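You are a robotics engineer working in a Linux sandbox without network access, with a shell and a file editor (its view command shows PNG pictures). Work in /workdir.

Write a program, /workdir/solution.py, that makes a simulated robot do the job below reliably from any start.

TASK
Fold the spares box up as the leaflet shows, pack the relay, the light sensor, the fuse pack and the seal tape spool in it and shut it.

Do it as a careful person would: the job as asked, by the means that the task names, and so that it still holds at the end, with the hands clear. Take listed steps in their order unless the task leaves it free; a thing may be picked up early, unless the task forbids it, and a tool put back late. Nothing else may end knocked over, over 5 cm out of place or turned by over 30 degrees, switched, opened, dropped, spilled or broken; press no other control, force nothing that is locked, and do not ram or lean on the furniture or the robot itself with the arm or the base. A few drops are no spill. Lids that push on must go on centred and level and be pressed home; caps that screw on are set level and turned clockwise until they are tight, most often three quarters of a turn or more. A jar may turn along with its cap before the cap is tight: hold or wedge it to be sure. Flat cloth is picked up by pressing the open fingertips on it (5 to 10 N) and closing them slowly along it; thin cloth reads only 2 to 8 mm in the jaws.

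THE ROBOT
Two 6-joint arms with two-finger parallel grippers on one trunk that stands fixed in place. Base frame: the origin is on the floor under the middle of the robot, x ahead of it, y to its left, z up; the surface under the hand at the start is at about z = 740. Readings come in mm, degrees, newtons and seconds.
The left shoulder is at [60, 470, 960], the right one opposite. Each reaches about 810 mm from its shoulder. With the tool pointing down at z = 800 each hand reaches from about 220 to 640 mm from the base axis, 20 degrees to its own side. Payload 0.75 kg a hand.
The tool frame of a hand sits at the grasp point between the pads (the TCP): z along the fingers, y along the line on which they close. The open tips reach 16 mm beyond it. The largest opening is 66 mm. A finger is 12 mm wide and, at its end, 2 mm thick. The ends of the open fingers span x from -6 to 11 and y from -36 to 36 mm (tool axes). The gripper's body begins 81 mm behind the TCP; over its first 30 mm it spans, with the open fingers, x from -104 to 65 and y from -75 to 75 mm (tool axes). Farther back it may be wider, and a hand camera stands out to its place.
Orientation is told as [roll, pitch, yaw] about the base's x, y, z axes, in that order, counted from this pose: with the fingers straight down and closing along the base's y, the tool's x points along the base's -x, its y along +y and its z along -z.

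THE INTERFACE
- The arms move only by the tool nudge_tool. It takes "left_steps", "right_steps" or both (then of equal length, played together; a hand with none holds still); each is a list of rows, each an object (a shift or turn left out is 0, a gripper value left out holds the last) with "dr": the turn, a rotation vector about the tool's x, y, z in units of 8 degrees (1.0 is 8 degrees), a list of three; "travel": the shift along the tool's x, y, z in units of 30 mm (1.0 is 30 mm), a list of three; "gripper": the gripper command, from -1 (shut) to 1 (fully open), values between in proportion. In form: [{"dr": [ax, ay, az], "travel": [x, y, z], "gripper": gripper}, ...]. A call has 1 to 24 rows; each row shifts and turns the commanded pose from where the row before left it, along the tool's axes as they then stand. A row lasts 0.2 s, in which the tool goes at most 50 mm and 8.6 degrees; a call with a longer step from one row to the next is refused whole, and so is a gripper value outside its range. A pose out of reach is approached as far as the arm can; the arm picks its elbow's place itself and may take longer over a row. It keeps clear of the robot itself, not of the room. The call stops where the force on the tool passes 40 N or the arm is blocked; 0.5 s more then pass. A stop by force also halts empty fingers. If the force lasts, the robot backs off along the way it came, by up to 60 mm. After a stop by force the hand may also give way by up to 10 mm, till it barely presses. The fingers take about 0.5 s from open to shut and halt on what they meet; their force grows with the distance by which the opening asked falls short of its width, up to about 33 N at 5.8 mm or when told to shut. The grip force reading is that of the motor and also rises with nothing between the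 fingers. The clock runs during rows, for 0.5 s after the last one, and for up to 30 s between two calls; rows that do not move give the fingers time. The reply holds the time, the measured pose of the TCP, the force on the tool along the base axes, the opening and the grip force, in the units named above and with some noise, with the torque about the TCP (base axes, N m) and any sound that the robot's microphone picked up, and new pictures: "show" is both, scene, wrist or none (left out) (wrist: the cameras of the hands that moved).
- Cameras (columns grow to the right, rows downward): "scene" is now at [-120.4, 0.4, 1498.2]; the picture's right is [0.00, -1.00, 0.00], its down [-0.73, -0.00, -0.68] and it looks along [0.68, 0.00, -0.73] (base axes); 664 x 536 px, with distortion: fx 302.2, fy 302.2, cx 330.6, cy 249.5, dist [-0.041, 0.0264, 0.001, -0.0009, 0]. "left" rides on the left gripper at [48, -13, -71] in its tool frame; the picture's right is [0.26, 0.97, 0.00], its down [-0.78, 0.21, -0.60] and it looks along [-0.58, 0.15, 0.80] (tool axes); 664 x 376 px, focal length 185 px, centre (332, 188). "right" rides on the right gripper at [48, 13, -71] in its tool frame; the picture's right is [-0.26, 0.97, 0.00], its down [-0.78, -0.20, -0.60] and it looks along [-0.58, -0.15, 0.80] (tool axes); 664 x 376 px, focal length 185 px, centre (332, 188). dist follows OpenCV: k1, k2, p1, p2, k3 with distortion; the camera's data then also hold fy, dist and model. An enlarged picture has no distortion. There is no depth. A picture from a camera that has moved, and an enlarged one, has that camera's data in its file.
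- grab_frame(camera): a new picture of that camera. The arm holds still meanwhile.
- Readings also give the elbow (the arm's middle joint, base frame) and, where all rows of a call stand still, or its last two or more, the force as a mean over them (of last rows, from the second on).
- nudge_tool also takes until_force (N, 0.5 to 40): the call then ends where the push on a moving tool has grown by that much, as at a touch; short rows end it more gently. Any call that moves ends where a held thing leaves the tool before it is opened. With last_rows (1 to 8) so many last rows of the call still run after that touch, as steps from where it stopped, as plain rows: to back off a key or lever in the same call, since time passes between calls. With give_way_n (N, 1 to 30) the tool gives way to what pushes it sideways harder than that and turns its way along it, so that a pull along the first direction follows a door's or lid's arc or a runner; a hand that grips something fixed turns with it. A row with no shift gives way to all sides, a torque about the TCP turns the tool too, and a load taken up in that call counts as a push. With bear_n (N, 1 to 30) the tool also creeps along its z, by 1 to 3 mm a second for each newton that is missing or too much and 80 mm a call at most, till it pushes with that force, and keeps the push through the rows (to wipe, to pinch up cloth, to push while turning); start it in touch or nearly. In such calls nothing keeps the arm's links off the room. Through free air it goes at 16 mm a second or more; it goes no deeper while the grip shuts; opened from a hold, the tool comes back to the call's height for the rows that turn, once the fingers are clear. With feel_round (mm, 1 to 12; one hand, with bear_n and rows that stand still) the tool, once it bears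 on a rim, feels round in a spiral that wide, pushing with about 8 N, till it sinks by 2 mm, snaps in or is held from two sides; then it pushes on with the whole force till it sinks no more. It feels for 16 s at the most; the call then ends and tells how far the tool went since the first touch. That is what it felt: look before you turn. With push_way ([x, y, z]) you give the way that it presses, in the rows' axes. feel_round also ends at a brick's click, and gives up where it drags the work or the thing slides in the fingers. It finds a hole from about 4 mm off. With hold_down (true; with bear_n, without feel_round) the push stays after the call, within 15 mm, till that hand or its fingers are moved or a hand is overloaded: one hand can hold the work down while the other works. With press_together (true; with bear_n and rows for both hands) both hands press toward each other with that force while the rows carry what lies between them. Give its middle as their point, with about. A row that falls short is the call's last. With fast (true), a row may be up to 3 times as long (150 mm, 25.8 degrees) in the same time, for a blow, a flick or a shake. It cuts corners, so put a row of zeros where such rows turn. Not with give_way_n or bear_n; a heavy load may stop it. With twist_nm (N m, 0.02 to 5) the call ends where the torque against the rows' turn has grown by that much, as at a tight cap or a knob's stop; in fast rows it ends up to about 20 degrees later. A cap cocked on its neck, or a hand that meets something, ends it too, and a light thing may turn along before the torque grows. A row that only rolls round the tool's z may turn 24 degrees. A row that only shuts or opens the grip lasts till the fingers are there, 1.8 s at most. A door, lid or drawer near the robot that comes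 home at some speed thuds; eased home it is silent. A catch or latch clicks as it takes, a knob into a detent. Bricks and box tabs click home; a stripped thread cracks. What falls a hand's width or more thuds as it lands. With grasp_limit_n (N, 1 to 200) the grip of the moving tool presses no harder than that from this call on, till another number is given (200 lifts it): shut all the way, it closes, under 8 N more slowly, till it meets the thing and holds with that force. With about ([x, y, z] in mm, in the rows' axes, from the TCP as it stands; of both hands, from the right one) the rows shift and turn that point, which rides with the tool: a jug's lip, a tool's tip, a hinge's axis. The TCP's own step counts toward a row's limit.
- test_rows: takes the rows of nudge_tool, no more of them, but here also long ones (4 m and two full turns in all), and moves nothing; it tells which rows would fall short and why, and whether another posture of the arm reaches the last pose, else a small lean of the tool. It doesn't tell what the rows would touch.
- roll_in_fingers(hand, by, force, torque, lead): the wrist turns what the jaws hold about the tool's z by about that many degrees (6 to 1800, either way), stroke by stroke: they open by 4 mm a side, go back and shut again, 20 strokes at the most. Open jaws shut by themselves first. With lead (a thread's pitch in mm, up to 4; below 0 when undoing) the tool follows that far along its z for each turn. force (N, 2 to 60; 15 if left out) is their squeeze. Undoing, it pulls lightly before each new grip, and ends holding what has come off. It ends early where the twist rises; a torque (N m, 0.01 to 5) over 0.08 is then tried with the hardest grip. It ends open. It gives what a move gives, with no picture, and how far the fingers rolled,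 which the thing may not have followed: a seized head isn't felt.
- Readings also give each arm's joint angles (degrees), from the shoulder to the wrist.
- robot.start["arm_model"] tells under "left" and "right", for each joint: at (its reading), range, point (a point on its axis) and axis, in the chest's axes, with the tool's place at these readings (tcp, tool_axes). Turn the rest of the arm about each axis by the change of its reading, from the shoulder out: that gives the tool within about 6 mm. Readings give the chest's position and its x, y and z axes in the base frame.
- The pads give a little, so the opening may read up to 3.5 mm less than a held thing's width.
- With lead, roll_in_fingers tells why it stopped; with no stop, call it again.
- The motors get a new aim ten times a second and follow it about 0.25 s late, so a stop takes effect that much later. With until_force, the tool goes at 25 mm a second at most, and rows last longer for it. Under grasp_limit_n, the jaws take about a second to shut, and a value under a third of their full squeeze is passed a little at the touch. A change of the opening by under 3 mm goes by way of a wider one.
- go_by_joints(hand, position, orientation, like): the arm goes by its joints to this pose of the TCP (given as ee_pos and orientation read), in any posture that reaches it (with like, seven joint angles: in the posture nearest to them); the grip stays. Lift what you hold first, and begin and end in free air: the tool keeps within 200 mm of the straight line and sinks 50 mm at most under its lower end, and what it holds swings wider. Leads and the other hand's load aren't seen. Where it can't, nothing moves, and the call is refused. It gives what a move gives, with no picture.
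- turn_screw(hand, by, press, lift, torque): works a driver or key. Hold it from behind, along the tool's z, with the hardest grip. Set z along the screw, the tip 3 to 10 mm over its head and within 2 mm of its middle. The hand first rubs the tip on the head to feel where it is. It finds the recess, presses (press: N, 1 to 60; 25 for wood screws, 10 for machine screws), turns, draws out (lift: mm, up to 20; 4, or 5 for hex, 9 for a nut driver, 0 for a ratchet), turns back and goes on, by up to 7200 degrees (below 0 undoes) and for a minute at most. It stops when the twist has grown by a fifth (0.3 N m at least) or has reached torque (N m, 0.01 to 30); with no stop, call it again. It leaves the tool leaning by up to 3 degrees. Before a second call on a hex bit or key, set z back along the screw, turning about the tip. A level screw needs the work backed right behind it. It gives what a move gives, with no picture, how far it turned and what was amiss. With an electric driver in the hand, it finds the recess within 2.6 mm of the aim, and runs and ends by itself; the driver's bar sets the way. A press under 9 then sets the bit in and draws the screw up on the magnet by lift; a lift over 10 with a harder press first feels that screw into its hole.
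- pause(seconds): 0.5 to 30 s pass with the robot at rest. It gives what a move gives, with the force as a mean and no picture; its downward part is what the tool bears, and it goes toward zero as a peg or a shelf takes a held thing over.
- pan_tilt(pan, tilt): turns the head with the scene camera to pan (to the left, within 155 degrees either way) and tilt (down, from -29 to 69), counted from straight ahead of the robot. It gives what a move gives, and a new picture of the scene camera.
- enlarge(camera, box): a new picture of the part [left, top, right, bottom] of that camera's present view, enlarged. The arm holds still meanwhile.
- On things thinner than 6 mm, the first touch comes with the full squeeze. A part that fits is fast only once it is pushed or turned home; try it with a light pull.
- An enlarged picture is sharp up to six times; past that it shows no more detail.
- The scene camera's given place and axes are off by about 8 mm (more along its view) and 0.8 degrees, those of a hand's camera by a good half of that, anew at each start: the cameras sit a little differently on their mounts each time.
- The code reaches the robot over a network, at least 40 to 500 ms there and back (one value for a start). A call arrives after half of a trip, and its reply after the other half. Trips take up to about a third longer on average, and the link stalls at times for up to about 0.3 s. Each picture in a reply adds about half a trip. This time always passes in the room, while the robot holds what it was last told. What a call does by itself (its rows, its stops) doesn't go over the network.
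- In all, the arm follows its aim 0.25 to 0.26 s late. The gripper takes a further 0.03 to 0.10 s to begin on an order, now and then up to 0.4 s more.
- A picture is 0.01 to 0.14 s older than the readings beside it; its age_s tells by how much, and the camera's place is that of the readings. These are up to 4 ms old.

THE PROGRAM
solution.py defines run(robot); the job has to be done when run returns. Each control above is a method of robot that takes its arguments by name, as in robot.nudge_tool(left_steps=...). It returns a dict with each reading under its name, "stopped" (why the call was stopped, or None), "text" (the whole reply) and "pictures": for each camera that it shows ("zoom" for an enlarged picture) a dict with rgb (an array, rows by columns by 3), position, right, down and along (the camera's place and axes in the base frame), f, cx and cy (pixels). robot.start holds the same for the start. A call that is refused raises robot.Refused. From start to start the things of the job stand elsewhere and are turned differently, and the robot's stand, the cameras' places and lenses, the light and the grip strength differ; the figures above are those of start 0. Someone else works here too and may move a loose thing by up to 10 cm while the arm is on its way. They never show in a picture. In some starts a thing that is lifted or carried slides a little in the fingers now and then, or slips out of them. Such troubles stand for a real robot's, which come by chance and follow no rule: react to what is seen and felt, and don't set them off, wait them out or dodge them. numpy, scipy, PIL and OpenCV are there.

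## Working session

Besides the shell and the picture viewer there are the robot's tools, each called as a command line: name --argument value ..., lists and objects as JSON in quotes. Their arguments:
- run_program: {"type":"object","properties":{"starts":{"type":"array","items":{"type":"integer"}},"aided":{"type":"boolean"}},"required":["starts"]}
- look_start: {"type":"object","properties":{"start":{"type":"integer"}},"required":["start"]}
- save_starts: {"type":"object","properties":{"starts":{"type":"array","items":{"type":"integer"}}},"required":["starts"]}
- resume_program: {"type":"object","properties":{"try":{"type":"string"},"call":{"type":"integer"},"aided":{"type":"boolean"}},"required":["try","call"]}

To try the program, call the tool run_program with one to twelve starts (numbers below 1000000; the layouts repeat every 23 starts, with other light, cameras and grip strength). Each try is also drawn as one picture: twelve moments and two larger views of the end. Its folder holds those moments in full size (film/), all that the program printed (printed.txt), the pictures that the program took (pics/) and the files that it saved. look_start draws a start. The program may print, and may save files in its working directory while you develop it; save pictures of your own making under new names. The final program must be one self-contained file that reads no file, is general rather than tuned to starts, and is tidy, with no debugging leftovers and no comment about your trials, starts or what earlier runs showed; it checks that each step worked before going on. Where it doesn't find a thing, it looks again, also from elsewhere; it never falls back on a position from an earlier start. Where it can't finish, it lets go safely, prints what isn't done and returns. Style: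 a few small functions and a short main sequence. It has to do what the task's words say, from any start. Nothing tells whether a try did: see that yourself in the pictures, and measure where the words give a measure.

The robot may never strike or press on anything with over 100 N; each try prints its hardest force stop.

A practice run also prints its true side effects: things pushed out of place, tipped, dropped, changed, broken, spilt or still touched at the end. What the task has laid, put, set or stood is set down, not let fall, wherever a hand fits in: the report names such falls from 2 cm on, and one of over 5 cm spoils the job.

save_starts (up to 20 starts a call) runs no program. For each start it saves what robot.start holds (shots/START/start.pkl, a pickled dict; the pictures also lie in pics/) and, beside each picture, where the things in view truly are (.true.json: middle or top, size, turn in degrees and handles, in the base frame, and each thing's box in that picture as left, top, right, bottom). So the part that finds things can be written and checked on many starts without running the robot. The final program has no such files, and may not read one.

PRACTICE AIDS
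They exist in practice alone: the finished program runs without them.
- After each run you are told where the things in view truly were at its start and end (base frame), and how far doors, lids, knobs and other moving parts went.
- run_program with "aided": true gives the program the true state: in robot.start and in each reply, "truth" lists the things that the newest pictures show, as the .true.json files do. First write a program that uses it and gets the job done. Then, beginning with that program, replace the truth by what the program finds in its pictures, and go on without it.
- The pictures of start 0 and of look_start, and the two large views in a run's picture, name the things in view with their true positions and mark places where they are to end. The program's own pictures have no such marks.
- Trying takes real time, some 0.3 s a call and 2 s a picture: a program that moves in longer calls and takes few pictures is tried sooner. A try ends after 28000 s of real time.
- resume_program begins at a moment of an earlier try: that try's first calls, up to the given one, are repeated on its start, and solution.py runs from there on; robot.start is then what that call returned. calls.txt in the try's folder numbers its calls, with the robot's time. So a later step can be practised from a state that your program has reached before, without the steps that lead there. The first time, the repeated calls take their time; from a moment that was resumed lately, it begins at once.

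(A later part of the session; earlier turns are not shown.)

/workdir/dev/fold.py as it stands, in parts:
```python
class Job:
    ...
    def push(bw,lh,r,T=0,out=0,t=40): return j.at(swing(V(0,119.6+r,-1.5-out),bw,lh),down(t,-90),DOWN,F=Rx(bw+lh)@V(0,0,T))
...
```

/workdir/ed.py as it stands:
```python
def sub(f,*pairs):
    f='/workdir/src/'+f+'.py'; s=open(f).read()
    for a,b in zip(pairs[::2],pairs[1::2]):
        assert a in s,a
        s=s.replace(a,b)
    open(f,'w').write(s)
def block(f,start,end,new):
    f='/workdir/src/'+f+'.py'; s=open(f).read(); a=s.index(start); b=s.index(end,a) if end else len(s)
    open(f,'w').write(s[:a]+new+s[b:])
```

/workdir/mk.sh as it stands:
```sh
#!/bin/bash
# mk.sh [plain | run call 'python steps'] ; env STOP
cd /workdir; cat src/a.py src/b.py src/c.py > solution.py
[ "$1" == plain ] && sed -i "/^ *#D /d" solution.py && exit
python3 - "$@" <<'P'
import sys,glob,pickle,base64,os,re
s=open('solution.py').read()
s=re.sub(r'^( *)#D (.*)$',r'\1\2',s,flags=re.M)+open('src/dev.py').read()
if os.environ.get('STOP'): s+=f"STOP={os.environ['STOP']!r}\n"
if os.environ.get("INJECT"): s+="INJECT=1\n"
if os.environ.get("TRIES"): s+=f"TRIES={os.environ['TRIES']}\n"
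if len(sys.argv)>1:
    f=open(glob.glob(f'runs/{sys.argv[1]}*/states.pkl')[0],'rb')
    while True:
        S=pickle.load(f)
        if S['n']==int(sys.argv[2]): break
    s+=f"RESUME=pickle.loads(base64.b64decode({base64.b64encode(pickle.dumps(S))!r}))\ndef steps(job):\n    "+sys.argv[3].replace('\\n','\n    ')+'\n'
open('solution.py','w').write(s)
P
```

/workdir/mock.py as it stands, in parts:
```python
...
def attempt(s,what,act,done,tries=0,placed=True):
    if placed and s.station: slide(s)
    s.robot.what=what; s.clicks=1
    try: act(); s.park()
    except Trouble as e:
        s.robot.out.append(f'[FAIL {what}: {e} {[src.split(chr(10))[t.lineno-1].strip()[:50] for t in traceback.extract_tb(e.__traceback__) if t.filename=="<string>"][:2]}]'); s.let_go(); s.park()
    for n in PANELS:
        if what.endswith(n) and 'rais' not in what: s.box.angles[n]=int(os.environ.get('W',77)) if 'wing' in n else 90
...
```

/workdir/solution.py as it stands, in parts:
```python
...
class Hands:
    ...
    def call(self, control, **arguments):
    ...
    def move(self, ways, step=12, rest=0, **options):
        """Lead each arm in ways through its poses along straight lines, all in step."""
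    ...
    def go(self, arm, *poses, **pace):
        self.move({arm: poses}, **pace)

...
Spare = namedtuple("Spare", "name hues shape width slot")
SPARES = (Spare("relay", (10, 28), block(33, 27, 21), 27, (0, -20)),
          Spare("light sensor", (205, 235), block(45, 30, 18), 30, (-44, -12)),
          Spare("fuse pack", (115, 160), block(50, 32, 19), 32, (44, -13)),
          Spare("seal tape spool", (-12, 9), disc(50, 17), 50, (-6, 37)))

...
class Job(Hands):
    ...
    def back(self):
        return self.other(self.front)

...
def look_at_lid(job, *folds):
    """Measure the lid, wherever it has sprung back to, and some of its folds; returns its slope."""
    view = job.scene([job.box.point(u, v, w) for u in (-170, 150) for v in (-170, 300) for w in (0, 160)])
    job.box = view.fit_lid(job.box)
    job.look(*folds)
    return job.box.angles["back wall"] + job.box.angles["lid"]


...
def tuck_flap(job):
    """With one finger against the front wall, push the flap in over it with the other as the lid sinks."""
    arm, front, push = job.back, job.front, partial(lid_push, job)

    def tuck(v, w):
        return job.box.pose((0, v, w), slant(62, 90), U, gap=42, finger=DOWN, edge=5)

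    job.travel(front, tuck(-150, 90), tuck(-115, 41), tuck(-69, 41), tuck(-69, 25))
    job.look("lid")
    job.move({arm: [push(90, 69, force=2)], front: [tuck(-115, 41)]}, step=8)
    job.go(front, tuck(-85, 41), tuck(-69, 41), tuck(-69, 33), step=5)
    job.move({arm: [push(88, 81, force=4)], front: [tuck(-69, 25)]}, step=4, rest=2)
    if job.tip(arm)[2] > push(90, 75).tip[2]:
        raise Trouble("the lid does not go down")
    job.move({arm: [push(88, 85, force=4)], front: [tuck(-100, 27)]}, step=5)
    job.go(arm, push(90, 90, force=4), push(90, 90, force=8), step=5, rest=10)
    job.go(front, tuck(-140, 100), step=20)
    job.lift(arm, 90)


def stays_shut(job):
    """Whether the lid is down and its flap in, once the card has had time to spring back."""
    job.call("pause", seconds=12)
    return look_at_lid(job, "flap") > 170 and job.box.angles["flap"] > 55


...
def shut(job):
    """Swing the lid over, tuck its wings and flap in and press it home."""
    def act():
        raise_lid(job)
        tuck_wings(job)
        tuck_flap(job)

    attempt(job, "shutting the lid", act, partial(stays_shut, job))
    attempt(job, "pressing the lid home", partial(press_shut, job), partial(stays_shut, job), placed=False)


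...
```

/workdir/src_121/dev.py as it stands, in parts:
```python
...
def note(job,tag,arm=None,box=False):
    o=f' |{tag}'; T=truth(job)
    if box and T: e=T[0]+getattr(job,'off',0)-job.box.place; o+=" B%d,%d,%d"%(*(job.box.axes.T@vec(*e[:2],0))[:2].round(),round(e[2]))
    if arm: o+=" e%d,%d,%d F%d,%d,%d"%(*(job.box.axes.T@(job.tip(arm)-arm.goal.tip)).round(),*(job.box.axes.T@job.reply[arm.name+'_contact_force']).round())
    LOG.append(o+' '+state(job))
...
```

```bash
cd /workdir && cat src/dev.py; sed -n 345,352p src/c.py; tail -5 src/c.py
```

```text
# ---- dev hooks
import pickle, builtins, base64, time, traceback
np.set_printoptions(precision=1, suppress=True, linewidth=200)
class Counting:
    def __init__(s, robot, n): s.r=robot; s.n=n; s.start=robot.start; s.Refused=robot.Refused; s.truth=robot.start.get('truth'); s.t=0
    def __getattr__(s, k):
        def f(**a):
            s.n+=1; r=getattr(s.r,k)(**a); s.truth=r.get('truth',s.truth); s.t=r.get('t',s.t)
            if k in('enlarge','grab_frame'): s.pic=next(iter(r['pictures'].values())); s.picn=s.n
            for l in r['text'].split('\n'):
                if l.startswith('heard'): (LOG.append if 'click' in l else print)(f' {l}')
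            return r
        return f
def truth(job):
    T={t['name'].replace('spares box ',''):t for t in job.robot.truth or []}; b=T.get('spares box')
    if not b: return None
    near='right' if job.box.place[2]<0 else 'left'; A={}
    for n,t in T.items():
        if 'now' in t:
            n=n.replace('lid wing','wing').replace('lid flap','flap').replace(near,'near').replace('left','far').replace('right','far'); A[n]=t['now']
    return vec(*b['centre'][:2],wrap(b['yaw']+90)),A,b['tilt'],T
def short(n): return ''.join(w[0] for w in n.split()) if ' ' in n else n[:2]
def state(job):
    T=truth(job)
    if not T: return ''
    old=getattr(job,"old",{}); job.old={**old,**{n:a for n,a in T[1].items() if abs(a-old.get(n,0))>1.5}}
    return ' '.join(f'{short(n)}:{a:.0f}' for n,a in sorted(T[1].items()) if abs(a-old.get(n,0))>1.5)+(f' tilt{T[2]}' if T[2] else '')
_look=Job.look
def look(job,*folds):
    b0=job.box; d=_look(job,*folds); T=truth(job); b=job.box; o=''
    pickle.dump(dict(pic={k:v for k,v in job.robot.pic.items() if k!='rgb'},n=job.robot.picn,camera=job.camera,before=(b0.place,b0.angles),after=(b.place,b.angles),folds=folds,truth=T and T[:3],off=getattr(job,'off',0)),open('looks.pkl','ab'))
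    if T and hasattr(job,'off'):
        e=b.place-T[0]-job.off
        if norm(e[:2])>2 or abs(e[2])>1: o+=f' ERR{e}'
        o+=''.join(f' {short(n)}?{b.angles[n]:.0f}/{T[1][n]:.0f}' for f in folds for n in([f] if isinstance(f,str) else f) if n in T[1] and abs(b.angles[n]-T[1][n])>4)
    if d>4: o+=f' moved{d:.0f}'
    if d>35 and hasattr(job,'off'): print('moved',round(d))
    if not T: o+=''.join(f' {short(f)}={b.angles[f]:.0f}' for f in folds if isinstance(f,str))
    LOG.append(o+(' '+state(job) if folds else '')); return d
Job.look=look
LOG=[]
_print=print
def flush():
    o=' '.join(''.join(LOG).split()); LOG.clear()
    if o: open('log.txt','a').write(o+'\n')
    if o and RESUME: _print(o)
def print(*a):
    LOG.append(' ['+' '.join(map(str,a))+']')
    if not RESUME: _print(ROBOT[0].n,*a)
ROBOT=[0]
def note(job,tag,arm=None,box=False):
    o=f' |{tag}'; T=truth(job)
    if box and T: e=T[0]+getattr(job,'off',0)-job.box.place; o+=" B%d,%d,%d"%(*(job.box.axes.T@vec(*e[:2],0))[:2].round(),round(e[2]))
    if arm: o+=" e%d,%d,%d F%d,%d,%d"%(*(job.box.axes.T@(job.tip(arm)-arm.goal.tip)).round(),*(job.box.axes.T@job.reply[arm.name+'_contact_force']).round())
    LOG.append(o+' '+state(job))
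_attempt=attempt
def attempt(job,what,act,done,**k):
    flush(); LOG.append(f'{job.robot.n} {what.replace("the ","")}:')
    if job.box: pickle.dump(dict(n=job.robot.n,what=what,job={k:v for k,v in job.__dict__.items() if k not in('robot','reply','wide','arms','box')},box=(job.box.place,job.box.angles),arms=[{k:tuple(v) if k in('goal','rest') else v for k,v in a.__dict__.items()} for a in job.arms]),open('states.pkl','ab'))
    _attempt(job,what,act,done,**({**k,'tries':TRIES} if TRIES else k))
    if what=='finding the blank':
        T=truth(job); job.off=job.box.place-T[0] if T else 0; LOG.append(f' {job.box.place} off{job.off} edge{job.table_edge},{job.table_side}')
    if STOP and STOP in what: raise Unfinished('dev stop')
def restore(robot,S):
    job=Job.__new__(Job); job.station=(405,15); job.table_side=413; Hands.__init__(job,robot); robot.n=S['n']; job.__dict__.update(S['job']); job.box=Box(*S['box']); job.wide=View.__new__(View); job.wide.__dict__.update(S['job']['wide_']); job.wide.card=np.zeros((536,664))
    if job.box.angles['inner wall']>80: job.box.angles.update({f'{e} {n}':90. for e in('near','far') for n in('side','back ear')})
    for a,d in zip(job.arms,S['arms']): a.__dict__.update({k:Pose(*v) if k in('goal','rest') else v for k,v in d.items()})
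    return job
_init=Job.__init__
def init(job,robot): _init(job,robot); job.wide_={k:getattr(job.wide,k) for k in('position','axes','focal','centre')}
Job.__init__=init
_fit_arms=fit_arms
def fit_arms(job,shots):
    k=[0]; f=View.fit_blank
    def g(v,b): r=f(v,b); k[0]+=r is not None; return r
    View.fit_blank=g
    try: _fit_arms(job,shots)
    finally: View.fit_blank=f; LOG.append(f' {k[0]}/{len(shots)}')
_dts=misplacement
def misplacement(job,sp): d=_dts(job,sp); LOG.append(f' d{d[0]:.0f}j{d[1]:.0f}'); return d
def spoil(job,spare,u,v,w=76):
    place=locate(job,spare); arm,path=take(job,spare,place); path=path(); end=path[-2]._replace(tip=path[-2].tip+job.box.axes@(vec(u,v,0)-vec(*slot(job,spare),0)))
    job.go(arm,*path[1:-2],end,step=15); job.go(arm,raised(end,w-76)); job.grip(arm,min(66,job.gap(arm)+10)); job.lift(arm,40); job.park(); job.look(); print('spoilt',spare.name,job.box.spot(locate(job,spare)))
_drag=drag
def drag(job,place,way): _drag(job,place,way); LOG.append(f' drag{job.box.spot(place)[:2]}by{(way@job.box.axes)[:2]}')
_take=take
def take(job,spare,place): r=_take(job,spare,place); LOG.append(f' take{job.box.spot(r[1]()[0].tip)[:2]}g{job.gap(r[0]):.0f}'); return r
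TRIES=0; STOP=None; RESUME=None
_run=run
def run(robot):
    robot=ROBOT[0]=Counting(robot,0); t=time.time()
    try:
        if RESUME: 
            try: steps(restore(robot,RESUME))
            except (Unfinished,Trouble) as why: print('Not done',why)
        else: _run(robot)
    except Exception: flush(); _print(traceback.format_exc()[-900:])
    flush(); _print(robot.n,'calls',int(robot.t),'s')
INJECT=None
def inject(job,k):
    if INJECT and not hasattr(job,'injected') and int(job.robot.start['left_ee_pos'][0]*10)%2==k: job.injected=1; raise Trouble(f'inject{k}')
_rfh=roll_from_half
def roll_from_half(job):
    if getattr(job,'injected',0)!=1: return _rfh(job)
    job.injected=2; arm, behind, over = job.front, partial(behind_front, job), partial(over_front, job)
    job.hover(arm, behind(-125, 28, 35, 66), over(135, 33, 0), height=60)
    job.go(arm, behind(-125, 28, 35, 66), behind(-75, 36, 35, 66), behind(-74, 38, 15, 50), step=8)
    job.trace(arm, [over(120, 39, 4), over(135, 33, 5)], 8, 10)
def snap(job,tag,*arms):
    job.scene([job.box.point(u, v, w) for u in (-170, 150) for v in (-150, 320) for w in (0, 200)]); LOG.append(f' #{job.robot.n}')
    note(job,tag,arms[0] if arms else None,box=True)
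    for a in arms[1:]: note(job,'',a)
def once(job,f,what='x',**k): attempt(job,what,lambda:f(job),lambda:True,**k)
_lal=look_at_lid
def look_at_lid(job,*f):
    r=_lal(job,*f); LOG.append(f" lid{job.box.angles['back wall']:.0f},{job.box.angles['lid']:.0f}"+''.join(f' ={job.box.angles[n]:.0f}' for n in f)); T=truth(job)
    if T and not f:
        A={**job.box.angles,**getattr(job,"old",{}),**T[1]}; B=Box(T[0]+job.off,A)
        for n in 'far wing','near wing':
            p=vec(82 if n[0]=='n' else -82,225,1.5); (M,s),(N,t)=job.box.panels()['lid'],B.panels()['lid']; LOG.append(' W%d,%d,%d'%tuple((M.T@(N@p+t-M@p-s)).round()))
    LOG.append(' '+state(job)); return r
def where(job,bend):
    job.scene([job.box.point(u, v, w) for u in (-170, 150) for v in (-150, 320) for w in (0, 200)]); T=truth(job)
    if not T: return
    C=[vec(*T[3][n+' lid wing']['centre']) for n in('left','right') if n+' lid wing' in T[3]]; L=T[3].get('lid')
    if L: M=job.box.panels()['lid'][0]; p=M.T@(job.tip(job.back)+job.back.goal.axes@U*5-vec(*L['centre'])-vec(*job.off[:2],0))+V*186.2; LOG.append(' P%.0f,%.0f,%.0f'%tuple(p))
    hold(job, job.other(arm), *fold.spot)
    job.hover(arm, edge_pose(job, fold, 0, away=5), edge_pose(job, fold, OVERBENT))
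    fold = feel_table(job, fold)
    if job.box.angles[fold.panel] < 15:
        pry(job, fold)
    edge = partial(edge_pose, job, fold)
    job.work(arm, edge(0, -2, away=4), edge(0, -2, 5, away=-1), edge(12, 3, 7, deep=3), edge(24, 5, 7, deep=4),
             edge(36, 5, 4, deep=6), step=4)
        check_spares(job)
        shut(job)
        print("The box is folded, packed and shut.")
    except (Unfinished, Trouble) as why:
        print(f"Not done: {why}, and the steps after it.")
```

```bash
cd /workdir && python3 - <<'E'
from ed import *
sub('c',
'''    job.move({arm: [push(88, 85, force=4)], front: [tuck(-100, 27)]}, step=5)
    #D note(job, 'out', arm, True)
    job.go(arm, push(90, 90, force=4), push(90, 90, force=8), step=5, rest=10)
''',
'''    job.go(front, tuck(-100, 27), step=5)
    #D note(job, 'out', arm, True)
    job.go(arm, push(88, 85, force=4), push(90, 90, force=4), push(90, 90, force=8), step=5, rest=10)
''',
'''def stays_shut(job):
    """Whether the lid is down and its flap in, once the card has had time to spring back."""
    job.call("pause", seconds=12)
    return look_at_lid(job, "flap") > 170 and job.box.angles["flap"] > 55
''',
'''def stays_down(job, ajar):
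    """Whether the lid is less than so many degrees ajar and its flap in, once the card has had time to spring back."""
    job.call("pause", seconds=12)
    return look_at_lid(job, "flap") > 180 - ajar and job.box.angles["flap"] > 55
''',
'''    attempt(job, "shutting the lid", act, partial(stays_shut, job))
    attempt(job, "pressing the lid home", partial(press_shut, job), partial(stays_shut, job), placed=False)
''',
'''    attempt(job, "shutting the lid", act, partial(stays_down, job, 30))
    attempt(job, "pressing the lid home", partial(press_shut, job), partial(stays_down, job, 5), 3, placed=False)
''')
sub('c','"""Whether the lid is less than so many degrees ajar and its flap in, once the card has had time to spring back."""',
 '"""Whether the flap is in and the lid at most so far ajar, once the card has had time to spring back."""')
sub('b','27, (0, -20))','27, (0, -18))','30, (-44, -12))','30, (-44, -10))','32, (44, -13))','32, (44, -8))','50, (-6, 37))','50, (-6, 38))')
E
./mk.sh plain; awk 'length>118' solution.py; python3 -m pyflakes solution.py 2>&1 | head; grep -n "stays_shut\|#D" solution.py; for e in "" SIDE=400 FLIP=1; do env $e SL=45,38 python3 mock.py "[0,3,18]" 2>&1 | tail -4; done
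```

```text
python3.13: No module named pyflakes
0 424  {}
3 467 ligh25,0r0 {}
18 421 [9, 6] {'far wing/handle': 34}
hash 6807467.465
0 400 ligh20,0r3 {'light sensor/handle': 29}
3 400 [8, 6] ligh25,-8r4 {'far wing/handle': 34}
18 400  {'far wing/handle': 34, 'lid/cab': 15, 'lid/handle': 32}
hash 6752207.699
0 424 fuse25,0r4 {'far wing/handle': 34}
3 467 ligh25,0r0 {}
18 421 [6, 8] seal20,8r10 {}
hash 6823024.070
```

```bash
cd /workdir && cp solution.py sol_plain_5.py && rm -rf src_122 && cp -r src src_122
```

```text
(no output)
```

run_program --starts '[2996,2999,3003,3004,3005,3006,3007,3009,3010,3011,3012,3031]' --aided false

```text
start 2996: the program ran to its end; ended at 1144 s after 588 calls; force stops 0; side effects: none; picture: runs/122_start2996/film.png
truly, at the start (base frame, mm): spares box middle [439.0, -125.0, 741.0], turned 156.0 degrees; relay middle [328.0, 253.0, 750.0], turned 129.0 degrees; spares box inside top [439.0, -127.0, 743.0], turned 156.0 degrees; light sensor middle [509.0, 300.0, 749.0], turned 53.0 degrees; fuse pack middle [642.0, -409.0, 749.0], turned -171.0 degrees; seal tape spool middle [527.0, -374.0, 748.0], turned -13.0 degrees; spares box right front ear middle [379.0, 9.0, 741.0], turned to -0.0 degrees (shut 90.0, open 0.0); spares box right side middle [339.0, -80.0, 741.0], turned to 0.0 degrees (shut 90.0, open 0.0); spares box back wall middle [400.0, -213.0, 741.0], turned to -0.0 degrees (shut 90.0, open 0.0); spares box wall top middle [490.0, -13.0, 741.0], turned to -0.0 degrees (shut 90.0, open 0.0); spares box inner wall middle [501.0, 11.0, 741.0], turned to 0.0 degrees (shut 90.0, open 0.0); spares box front wall middle [479.0, -38.0, 741.0], turned to -0.0 degrees (shut 90.0, open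 0.0); spares box right back ear middle [300.0, -167.0, 741.0], turned to 0.0 degrees (shut 90.0, open 0.0); spares box lid middle [363.0, -295.0, 741.0], turned to -0.0 degrees (shut 90.0, open 0.0); spares box right lid wing middle [270.0, -257.0, 741.0], turned to 0.0 degrees (shut 90.0, open 0.0); spares box left back ear middle [501.0, -258.0, 741.0], turned to 0.0 degrees (shut 90.0, open 0.0)
truly, at the end (base frame, mm): spares box middle [423.0, 8.0, 741.0], turned 179.0 degrees; spares box inside top [423.0, 6.0, 743.0], turned 179.0 degrees; light sensor middle [467.0, 34.0, 752.0], turned 90.0 degrees; fuse pack middle [385.0, 17.0, 752.0], turned -91.0 degrees; spares box wall top middle [424.0, 76.0, 790.0], turned to 89.8 degrees (shut 90.0, open 0.0); spares box right back ear middle [363.0, -59.0, 766.0], turned to 91.9 degrees (shut 90.0, open 0.0); spares box front wall middle [424.0, 80.0, 766.0], turned to 89.4 degrees (shut 90.0, open 0.0); spares box lid flap middle [424.0, 68.0, 770.0], turned to 87.4 degrees (shut 90.0, open 0.0); spares box inner wall middle [424.0, 73.0, 766.0], turned to 89.4 degrees (shut 90.0, open 0.0); spares box back wall middle [422.0, -65.0, 766.0], turned to 87.6 degrees (shut 90.0, open 0.0); spares box lid middle [423.0, 1.0, 790.0], turned to 92.2 degrees (shut 90.0, open 0.0); spares box left back ear middle [482.0, -60.0, 766.0], turned to 91.8 degrees (shut 90.0, open 0.0); spares box right lid wing middle [342.0, 5.0, 772.0], turned to 93.7 degrees (shut 90.0, open 0.0); spares box right side middle [337.0, 9.0, 766.0], turned to 89.8 degrees (shut 90.0, open 0.0)
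truly, parts that move: spares box right front ear turns from 90 (shut) to 0 (open) degrees: -0 at the start, -72 to 167.5 on the way, 89.6 at the end; spares box right side turns from 90 (shut) to 0 (open) degrees: 0 at the start, 0 to 159.9 on the way, 89.8 at the end; spares box back wall turns from 90 (shut) to 0 (open) degrees: -0 at the start, -0.8 to 90.6 on the way, 87.6 at the end; spares box wall top turns from 90 (shut) to 0 (open) degrees: -0 at the start, -0.2 to 97.1 on the way, 89.8 at the end; spares box inner wall turns from 90 (shut) to 0 (open) degrees: 0 at the start, -0.1 to 109.5 on the way, 89.4 at the end; spares box front wall turns from 90 (shut) to 0 (open) degrees: -0 at the start, -0 to 91.3 on the way, 89.4 at the end; spares box right back ear turns from 90 (shut) to 0 (open) degrees: 0 at the start, -75.4 to 167.1 on the way, 91.9 at the end; spares box lid turns from 90 (shut) to 0 (open) degrees: -0 at the start, -6.3 to 92.4 on the way, 92.2 at the end
The box is folded, packed and shut.

start 2999: the program ran to its end; ended at 1074 s after 584 calls; force stops 0; side effects: none; picture: runs/122_start2999/film.png
truly, at the start (base frame, mm): spares box middle [469.0, 86.0, 741.0], turned 149.0 degrees; relay middle [366.0, 324.0, 750.0], turned 112.0 degrees; spares box inside top [468.0, 84.0, 743.0], turned 149.0 degrees; light sensor middle [654.0, 343.0, 749.0], turned 145.0 degrees; fuse pack middle [595.0, -365.0, 749.0], turned -83.0 degrees; seal tape spool middle [375.0, -349.0, 748.0], turned 9.0 degrees; spares box lid flap middle [329.0, -148.0, 741.0], turned to 0.0 degrees (shut 90.0, open 0.0); spares box right side middle [374.0, 143.0, 741.0], turned to 0.0 degrees (shut 90.0, open 0.0); spares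 box right back ear middle [326.0, 61.0, 741.0], turned to 0.0 degrees (shut 90.0, open 0.0); spares box lid middle [374.0, -74.0, 741.0], turned to 0.0 degrees (shut 90.0, open 0.0); spares box right lid wing middle [286.0, -25.0, 741.0], turned to 0.0 degrees (shut 90.0, open 0.0); spares box right front ear middle [425.0, 226.0, 741.0], turned to -0.0 degrees (shut 90.0, open 0.0); spares box left lid wing middle [458.0, -128.0, 741.0], turned to 0.0 degrees (shut 90.0, open 0.0); spares box back wall middle [420.0, 4.0, 741.0], turned to -0.0 degrees (shut 90.0, open 0.0); spares box front wall middle [519.0, 168.0, 741.0], turned to -0.0 degrees (shut 90.0, open 0.0); spares box wall top middle [533.0, 192.0, 741.0], turned to -0.0 degrees (shut 90.0, open 0.0)
truly, at the end (base frame, mm): spares box middle [421.0, 6.0, 741.0], turned 178.0 degrees; spares box inside top [421.0, 4.0, 743.0], turned 178.0 degrees; light sensor middle [468.0, 35.0, 752.0], turned 91.0 degrees; spares box wall top middle [423.0, 74.0, 789.0], turned to 93.1 degrees (shut 90.0, open 0.0); spares box right back ear middle [360.0, -60.0, 766.0], turned to 90.6 degrees (shut 90.0, open 0.0); spares box front wall middle [424.0, 78.0, 766.0], turned to 89.4 degrees (shut 90.0, open 0.0); spares box lid flap middle [423.0, 66.0, 770.0], turned to 87.1 degrees (shut 90.0, open 0.0); spares box inner wall middle [423.0, 71.0, 765.0], turned to 86.0 degrees (shut 90.0, open 0.0); spares box back wall middle [419.0, -67.0, 766.0], turned to 87.5 degrees (shut 90.0, open 0.0); spares box lid middle [421.0, -1.0, 789.0], turned to 92.5 degrees (shut 90.0, open 0.0); spares box right lid wing middle [340.0, 4.0, 771.0], turned to 92.8 degrees (shut 90.0, open 0.0); spares box right side middle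 [335.0, 8.0, 766.0], turned to 89.8 degrees (shut 90.0, open 0.0)
truly, parts that move: spares box lid flap turns from 90 (shut) to 0 (open) degrees: 0 at the start, -31 to 135.4 on the way, 87.1 at the end; spares box right side turns from 90 (shut) to 0 (open) degrees: 0 at the start, 0 to 160.4 on the way, 89.8 at the end; spares box right back ear turns from 90 (shut) to 0 (open) degrees: 0 at the start, -77.2 to 164.3 on the way, 90.6 at the end; spares box lid turns from 90 (shut) to 0 (open) degrees: 0 at the start, -7.5 to 92.9 on the way, 92.5 at the end; spares box right lid wing turns from 90 (shut) to 0 (open) degrees: 0 at the start, 0 to 156.7 on the way, 92.8 at the end; spares box right front ear turns from 90 (shut) to 0 (open) degrees: -0 at the start, -77.3 to 167.5 on the way, 89.6 at the end; spares box left lid wing turns from 90 (shut) to 0 (open) degrees: 0 at the start, 0 to 156.8 on the way, 93.6 at the end; spares box back wall turns from 90 (shut) to 0 (open) degrees: -0 at the start, -1 to 90.6 on the way, 87.5 at the end
The box is folded, packed and shut.

start 3003: the program ran to its end; ended at 1164 s after 583 calls; force stops 0; side effects: none; picture: runs/122_start3003/film.png
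truly, at the start (base frame, mm): spares box middle [413.0, 71.0, 741.0], turned 158.0 degrees; relay middle [401.0, 355.0, 750.0], turned 63.0 degrees; spares box inside top [412.0, 70.0, 743.0], turned 158.0 degrees; light sensor middle [482.0, 299.0, 749.0], turned -78.0 degrees; fuse pack middle [361.0, -273.0, 749.0], turned 26.0 degrees; seal tape spool middle [518.0, -309.0, 748.0], turned -46.0 degrees; spares box right lid wing middle [249.0, -67.0, 741.0], turned to 0.0 degrees (shut 90.0, open 0.0); spares box lid middle [343.0, -101.0, 741.0], turned to 0.0 degrees (shut 90.0, open 0.0); spares box right front ear middle [347.0, 203.0, 741.0], turned to -0.0 degrees (shut 90.0, open 0.0); spares box lid flap middle [311.0, -181.0, 741.0], turned to 0.0 degrees (shut 90.0, open 0.0); spares box right back ear middle [275.0, 24.0, 741.0], turned to 0.0 degrees (shut 90.0, open 0.0); spares box back wall middle [377.0, -17.0, 741.0], turned to -0.0 degrees (shut 90.0, open 0.0); spares box wall top middle [459.0, 186.0, 741.0], turned to -0.0 degrees (shut 90.0, open 0.0); spares box front wall middle [449.0, 160.0, 741.0], turned to -0.0 degrees (shut 90.0, open 0.0); spares box inner wall middle [469.0, 210.0, 741.0], turned to 0.0 degrees (shut 90.0, open 0.0); spares box right side middle [310.0, 113.0, 741.0], turned to 0.0 degrees (shut 90.0, open 0.0)
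truly, at the end (base frame, mm): spares box middle [434.0, 0.0, 741.0], turned 179.0 degrees; spares box inside top [434.0, -2.0, 743.0], turned 179.0 degrees; light sensor middle [479.0, 16.0, 752.0], turned -89.0 degrees; fuse pack middle [393.0, 16.0, 752.0], turned 90.0 degrees; seal tape spool middle [439.0, -30.0, 751.0], turned 43.0 degrees; spares box wall top middle [435.0, 68.0, 790.0], turned to 89.9 degrees (shut 90.0, open 0.0); spares box right back ear middle [374.0, -68.0, 766.0], turned to 90.2 degrees (shut 90.0, open 0.0); spares box front wall middle [435.0, 71.0, 766.0], turned to 89.4 degrees (shut 90.0, open 0.0); spares box lid flap middle [435.0, 60.0, 770.0], turned to 87.2 degrees (shut 90.0, open 0.0); spares box back wall middle [434.0, -73.0, 766.0], turned to 87.4 degrees (shut 90.0, open 0.0); spares box inner wall middle [435.0, 64.0, 766.0], turned to 89.3 degrees (shut 90.0, open 0.0); spares box lid middle [434.0, -7.0, 790.0], turned to 92.4 degrees (shut 90.0, open 0.0); spares box left back ear middle [493.0, -69.0, 766.0], turned to 90.0 degrees (shut 90.0, open 0.0); spares box right lid wing middle [353.0, -4.0, 772.0], turned to 92.6 degrees (shut 90.0, open 0.0); spares box right side middle [348.0, 1.0, 766.0], turned to 89.7 degrees (shut 90.0, open 0.0)
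truly, parts that move: spares box right lid wing turns from 90 (shut) to 0 (open) degrees: 0 at the start, 0 to 157.9 on the way, 92.6 at the end; spares box lid turns from 90 (shut) to 0 (open) degrees: 0 at the start, -7.1 to 92.6 on the way, 92.4 at the end; spares box right front ear turns from 90 (shut) to 0 (open) degrees: -0 at the start, -71 to 166.4 on the way, 89.6 at the end; spares box lid flap turns from 90 (shut) to 0 (open) degrees: 0 at the start, -33.3 to 135.4 on the way, 87.2 at the end; spares box right back ear turns from 90 (shut) to 0 (open) degrees: 0 at the start, -75.8 to 171.6 on the way, 90.2 at the end; spares box back wall turns from 90 (shut) to 0 (open) degrees: -0 at the start, -0.8 to 90.5 on the way, 87.4 at the end; spares box wall top turns from 90 (shut) to 0 (open) degrees: -0 at the start, -0 to 97.4 on the way, 89.9 at the end; spares box front wall turns from 90 (shut) to 0 (open) degrees: -0 at the start, -0 to 91.3 on the way, 89.4 at the end
The box is folded, packed and shut.

start 3004: the program ran to its end; ended at 1168 s after 581 calls; force stops 0; side effects: none; picture: runs/122_start3004/film.png
truly, at the start (base frame, mm): spares box middle [441.0, 60.0, 741.0], turned -172.0 degrees; relay middle [364.0, 315.0, 750.0], turned -6.0 degrees; spares box inside top [441.0, 58.0, 743.0], turned -172.0 degrees; light sensor middle [571.0, 279.0, 749.0], turned 104.0 degrees; fuse pack middle [523.0, -368.0, 749.0], turned -173.0 degrees; seal tape spool middle [412.0, -331.0, 748.0], turned -111.0 degrees; spares box right front ear middle [317.0, 141.0, 741.0], turned to -0.0 degrees (shut 90.0, open 0.0); spares box right side middle [331.0, 44.0, 741.0], turned to 0.0 degrees (shut 90.0, open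 0.0); spares box front wall middle [427.0, 155.0, 741.0], turned to -0.0 degrees (shut 90.0, open 0.0); spares box wall top middle [423.0, 182.0, 741.0], turned to -0.0 degrees (shut 90.0, open 0.0); spares box inner wall middle [420.0, 209.0, 741.0], turned to 0.0 degrees (shut 90.0, open 0.0); spares box right lid wing middle [368.0, -141.0, 741.0], turned to 0.0 degrees (shut 90.0, open 0.0); spares box right back ear middle [345.0, -50.0, 741.0], turned to 0.0 degrees (shut 90.0, open 0.0); spares box lid middle [467.0, -124.0, 741.0], turned to -0.0 degrees (shut 90.0, open 0.0); spares box back wall middle [454.0, -35.0, 741.0], turned to -0.0 degrees (shut 90.0, open 0.0); spares box left front ear middle [536.0, 172.0, 741.0], turned to -0.0 degrees (shut 90.0, open 0.0)
truly, at the end (base frame, mm): spares box middle [426.0, 11.0, 741.0], turned 178.0 degrees; spares box inside top [426.0, 9.0, 743.0], turned 178.0 degrees; light sensor middle [472.0, 30.0, 752.0], turned 88.0 degrees; fuse pack middle [385.0, 21.0, 752.0], turned -91.0 degrees; spares box wall top middle [428.0, 80.0, 790.0], turned to 90.0 degrees (shut 90.0, open 0.0); spares box front wall middle [428.0, 83.0, 766.0], turned to 89.4 degrees (shut 90.0, open 0.0); spares box lid flap middle [428.0, 71.0, 770.0], turned to 87.2 degrees (shut 90.0, open 0.0); spares box right back ear middle [364.0, -55.0, 766.0], turned to 90.6 degrees (shut 90.0, open 0.0); spares box inner wall middle [428.0, 76.0, 766.0], turned to 89.1 degrees (shut 90.0, open 0.0); spares box back wall middle [423.0, -62.0, 766.0], turned to 87.4 degrees (shut 90.0, open 0.0); spares box right lid wing middle [345.0, 10.0, 772.0], turned to 93.8 degrees (shut 90.0, open 0.0); spares box lid middle [426.0, 4.0, 790.0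], turned to 92.4 degrees (shut 90.0, open 0.0); spares box right side middle [339.0, 14.0, 766.0], turned to 89.7 degrees (shut 90.0, open 0.0)
truly, parts that move: spares box right front ear turns from 90 (shut) to 0 (open) degrees: -0 at the start, -31.9 to 165.4 on the way, 89.6 at the end; spares box right side turns from 90 (shut) to 0 (open) degrees: 0 at the start, 0 to 147.7 on the way, 89.7 at the end; spares box front wall turns from 90 (shut) to 0 (open) degrees: -0 at the start, -0 to 91.3 on the way, 89.4 at the end; spares box wall top turns from 90 (shut) to 0 (open) degrees: -0 at the start, -0 to 95.1 on the way, 90 at the end; spares box inner wall turns from 90 (shut) to 0 (open) degrees: 0 at the start, 0 to 109.9 on the way, 89.1 at the end; spares box right lid wing turns from 90 (shut) to 0 (open) degrees: 0 at the start, 0 to 157.6 on the way, 93.8 at the end; spares box right back ear turns from 90 (shut) to 0 (open) degrees: 0 at the start, -31.9 to 163.2 on the way, 90.6 at the end; spares box lid turns from 90 (shut) to 0 (open) degrees: -0 at the start, -6.1 to 92.6 on the way, 92.4 at the end
The box is folded, packed and shut.

start 3005: the program ran to its end; ended at 1095 s after 585 calls; force stops 0; side effects: none; picture: runs/122_start3005/film.png
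truly, at the start (base frame, mm): spares box middle [408.0, -40.0, 741.0], turned -152.0 degrees; relay middle [467.0, 246.0, 750.0], turned -125.0 degrees; spares box inside top [409.0, -41.0, 743.0], turned -152.0 degrees; light sensor middle [611.0, 371.0, 749.0], turned 123.0 degrees; fuse pack middle [330.0, -331.0, 749.0], turned 8.0 degrees; seal tape spool middle [582.0, -360.0, 748.0], turned 39.0 degrees; spares box inner wall middle [338.0, 93.0, 741.0], turned to 0.0 degrees (shut 90.0, open 0.0); spares box wall top middle [350.0, 69.0, 741.0], turned to -0.0 degrees (shut 90.0, open 0.0); spares box front wall middle [363.0, 45.0, 741.0], turned to -0.0 degrees (shut 90.0, open 0.0); spares box right back ear middle [355.0, -176.0, 741.0], turned to 0.0 degrees (shut 90.0, open 0.0); spares box left front ear middle [460.0, 98.0, 741.0], turned to -0.0 degrees (shut 90.0, open 0.0); spares box right front ear middle [265.0, -5.0, 741.0], turned to -0.0 degrees (shut 90.0, open 0.0); spares box right side middle [310.0, -92.0, 741.0], turned to 0.0 degrees (shut 90.0, open 0.0); spares box right lid wing middle [408.0, -254.0, 741.0], turned to 0.0 degrees (shut 90.0, open 0.0); spares box back wall middle [452.0, -125.0, 741.0], turned to -0.0 degrees (shut 90.0, open 0.0); spares box left side middle [506.0, 12.0, 741.0], turned to 0.0 degrees (shut 90.0, open 0.0)
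truly, at the end (base frame, mm): spares box middle [425.0, 4.0, 741.0], turned -180.0 degrees; spares box inside top [425.0, 2.0, 743.0], turned -180.0 degrees; light sensor middle [468.0, 26.0, 752.0], turned 90.0 degrees; seal tape spool middle [432.0, -27.0, 751.0], turned 126.0 degrees; spares box wall top middle [425.0, 73.0, 790.0], turned to 90.2 degrees (shut 90.0, open 0.0); spares box right back ear middle [366.0, -64.0, 766.0], turned to 90.7 degrees (shut 90.0, open 0.0); spares box front wall middle [425.0, 76.0, 766.0], turned to 89.4 degrees (shut 90.0, open 0.0); spares box back wall middle [426.0, -69.0, 766.0], turned to 87.4 degrees (shut 90.0, open 0.0); spares box lid flap middle [425.0, 64.0, 771.0], turned to 87.4 degrees (shut 90.0, open 0.0); spares box inner wall middle [425.0, 69.0, 766.0], turned to 89.0 degrees (shut 90.0, open 0.0); spares box lid middle [425.0, -3.0, 790.0], turned to 92.2 degrees (shut 90.0, open 0.0); spares box right lid wing middle [345.0, 0.0, 772.0], turned to 93.5 degrees (shut 90.0, open 0.0); spares box right side middle [339.0, 4.0, 766.0], turned to 89.7 degrees (shut 90.0, open 0.0)
truly, parts that move: spares box inner wall turns from 90 (shut) to 0 (open) degrees: 0 at the start, 0 to 109.9 on the way, 89 at the end; spares box wall top turns from 90 (shut) to 0 (open) degrees: -0 at the start, -0 to 96.7 on the way, 90.2 at the end; spares box front wall turns from 90 (shut) to 0 (open) degrees: -0 at the start, -0 to 91.4 on the way, 89.4 at the end; spares box right back ear turns from 90 (shut) to 0 (open) degrees: 0 at the start, -75.9 to 163.9 on the way, 90.7 at the end; spares box left front ear turns from 90 (shut) to 0 (open) degrees: -0 at the start, -29.8 to 164.5 on the way, 89.6 at the end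; spares box right front ear turns from 90 (shut) to 0 (open) degrees: -0 at the start, -73.5 to 166 on the way, 89.6 at the end; spares box right side turns from 90 (shut) to 0 (open) degrees: 0 at the start, 0 to 160 on the way, 89.7 at the end; spares box right lid wing turns from 90 (shut) to 0 (open) degrees: 0 at the start, 0 to 157.1 on the way, 93.5 at the end
The box is folded, packed and shut.

start 3006: the program ran to its end; ended at 1055 s after 587 calls; force stops 0; side effects: none; picture: runs/122_start3006/film.png
truly, at the start (base frame, mm): spares box middle [453.0, 89.0, 741.0], turned 168.0 degrees; relay middle [302.0, 342.0, 750.0], turned -121.0 degrees; spares box inside top [453.0, 87.0, 743.0], turned 168.0 degrees; light sensor middle [267.0, 260.0, 749.0], turned 42.0 degrees; fuse pack middle [407.0, -278.0, 749.0], turned 84.0 degrees; seal tape spool middle [479.0, -380.0, 748.0], turned -108.0 degrees; spares box right lid wing middle [317.0, -76.0, 741.0], turned to 0.0 degrees (shut 90.0, open 0.0); spares box lid middle [416.0, -94.0, 741.0], turned to -0.0 degrees (shut 90.0, open 0.0); spares box lid flap middle [398.0, -178.0, 741.0], turned to 0.0 degrees (shut 90.0, open 0.0); spares box right back ear middle [326.0, 18.0, 741.0], turned to 0.0 degrees (shut 90.0, open 0.0); spares box back wall middle [434.0, -5.0, 741.0], turned to -0.0 degrees (shut 90.0, open 0.0); spares box left lid wing middle [513.0, -116.0, 741.0], turned to 0.0 degrees (shut 90.0, open 0.0); spares box right side middle [344.0, 111.0, 741.0], turned to 0.0 degrees (shut 90.0, open 0.0); spares box right front ear middle [364.0, 207.0, 741.0], turned to -0.0 degrees (shut 90.0, open 0.0); spares box left back ear middle [542.0, -26.0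, 741.0], turned to 0.0 degrees (shut 90.0, open 0.0); spares box front wall middle [472.0, 183.0, 741.0], turned to -0.0 degrees (shut 90.0, open 0.0)
truly, at the end (base frame, mm): spares box middle [424.0, 8.0, 741.0], turned 180.0 degrees; spares box inside top [424.0, 6.0, 743.0], turned 180.0 degrees; light sensor middle [467.0, 31.0, 752.0], turned 89.0 degrees; spares box wall top middle [424.0, 76.0, 789.0], turned to 91.8 degrees (shut 90.0, open 0.0); spares box right back ear middle [364.0, -60.0, 766.0], turned to 90.9 degrees (shut 90.0, open 0.0); spares box front wall middle [424.0, 80.0, 766.0], turned to 89.4 degrees (shut 90.0, open 0.0); spares box lid flap middle [424.0, 68.0, 770.0], turned to 87.3 degrees (shut 90.0, open 0.0); spares box inner wall middle [424.0, 72.0, 766.0], turned to 87.3 degrees (shut 90.0, open 0.0); spares box back wall middle [423.0, -65.0, 766.0], turned to 87.5 degrees (shut 90.0, open 0.0); spares box lid middle [424.0, 1.0, 790.0], turned to 92.3 degrees (shut 90.0, open 0.0); spares box right lid wing middle [343.0, 4.0, 772.0], turned to 93.4 degrees (shut 90.0, open 0.0); spares box right side middle [337.0, 8.0, 766.0], turned to 89.7 degrees (shut 90.0, open 0.0); spares box left back ear middle [483.0, -60.0, 766.0], turned to 90.8 degrees (shut 90.0, open 0.0)
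truly, parts that move: spares box right lid wing turns from 90 (shut) to 0 (open) degrees: 0 at the start, -0.1 to 158 on the way, 93.4 at the end; spares box lid turns from 90 (shut) to 0 (open) degrees: -0 at the start, -8.1 to 92.6 on the way, 92.3 at the end; spares box lid flap turns from 90 (shut) to 0 (open) degrees: 0 at the start, -28.4 to 135.5 on the way, 87.3 at the end; spares box right back ear turns from 90 (shut) to 0 (open) degrees: 0 at the start, -76.7 to 168.4 on the way, 90.9 at the end; spares box back wall turns from 90 (shut) to 0 (open) degrees: -0 at the start, -1.2 to 90.5 on the way, 87.5 at the end; spares box left lid wing turns from 90 (shut) to 0 (open) degrees: 0 at the start, -0.9 to 154.3 on the way, 92 at the end; spares box right side turns from 90 (shut) to 0 (open) degrees: 0 at the start, 0 to 160.3 on the way, 89.7 at the end; spares box right front ear turns from 90 (shut) to 0 (open) degrees: -0 at the start, -75.3 to 163.9 on the way, 89.6 at the end
The box is folded, packed and shut.

start 3007: the program ran to its end; ended at 1117 s after 590 calls; force stops 0; side effects: none; picture: runs/122_start3007/film.png
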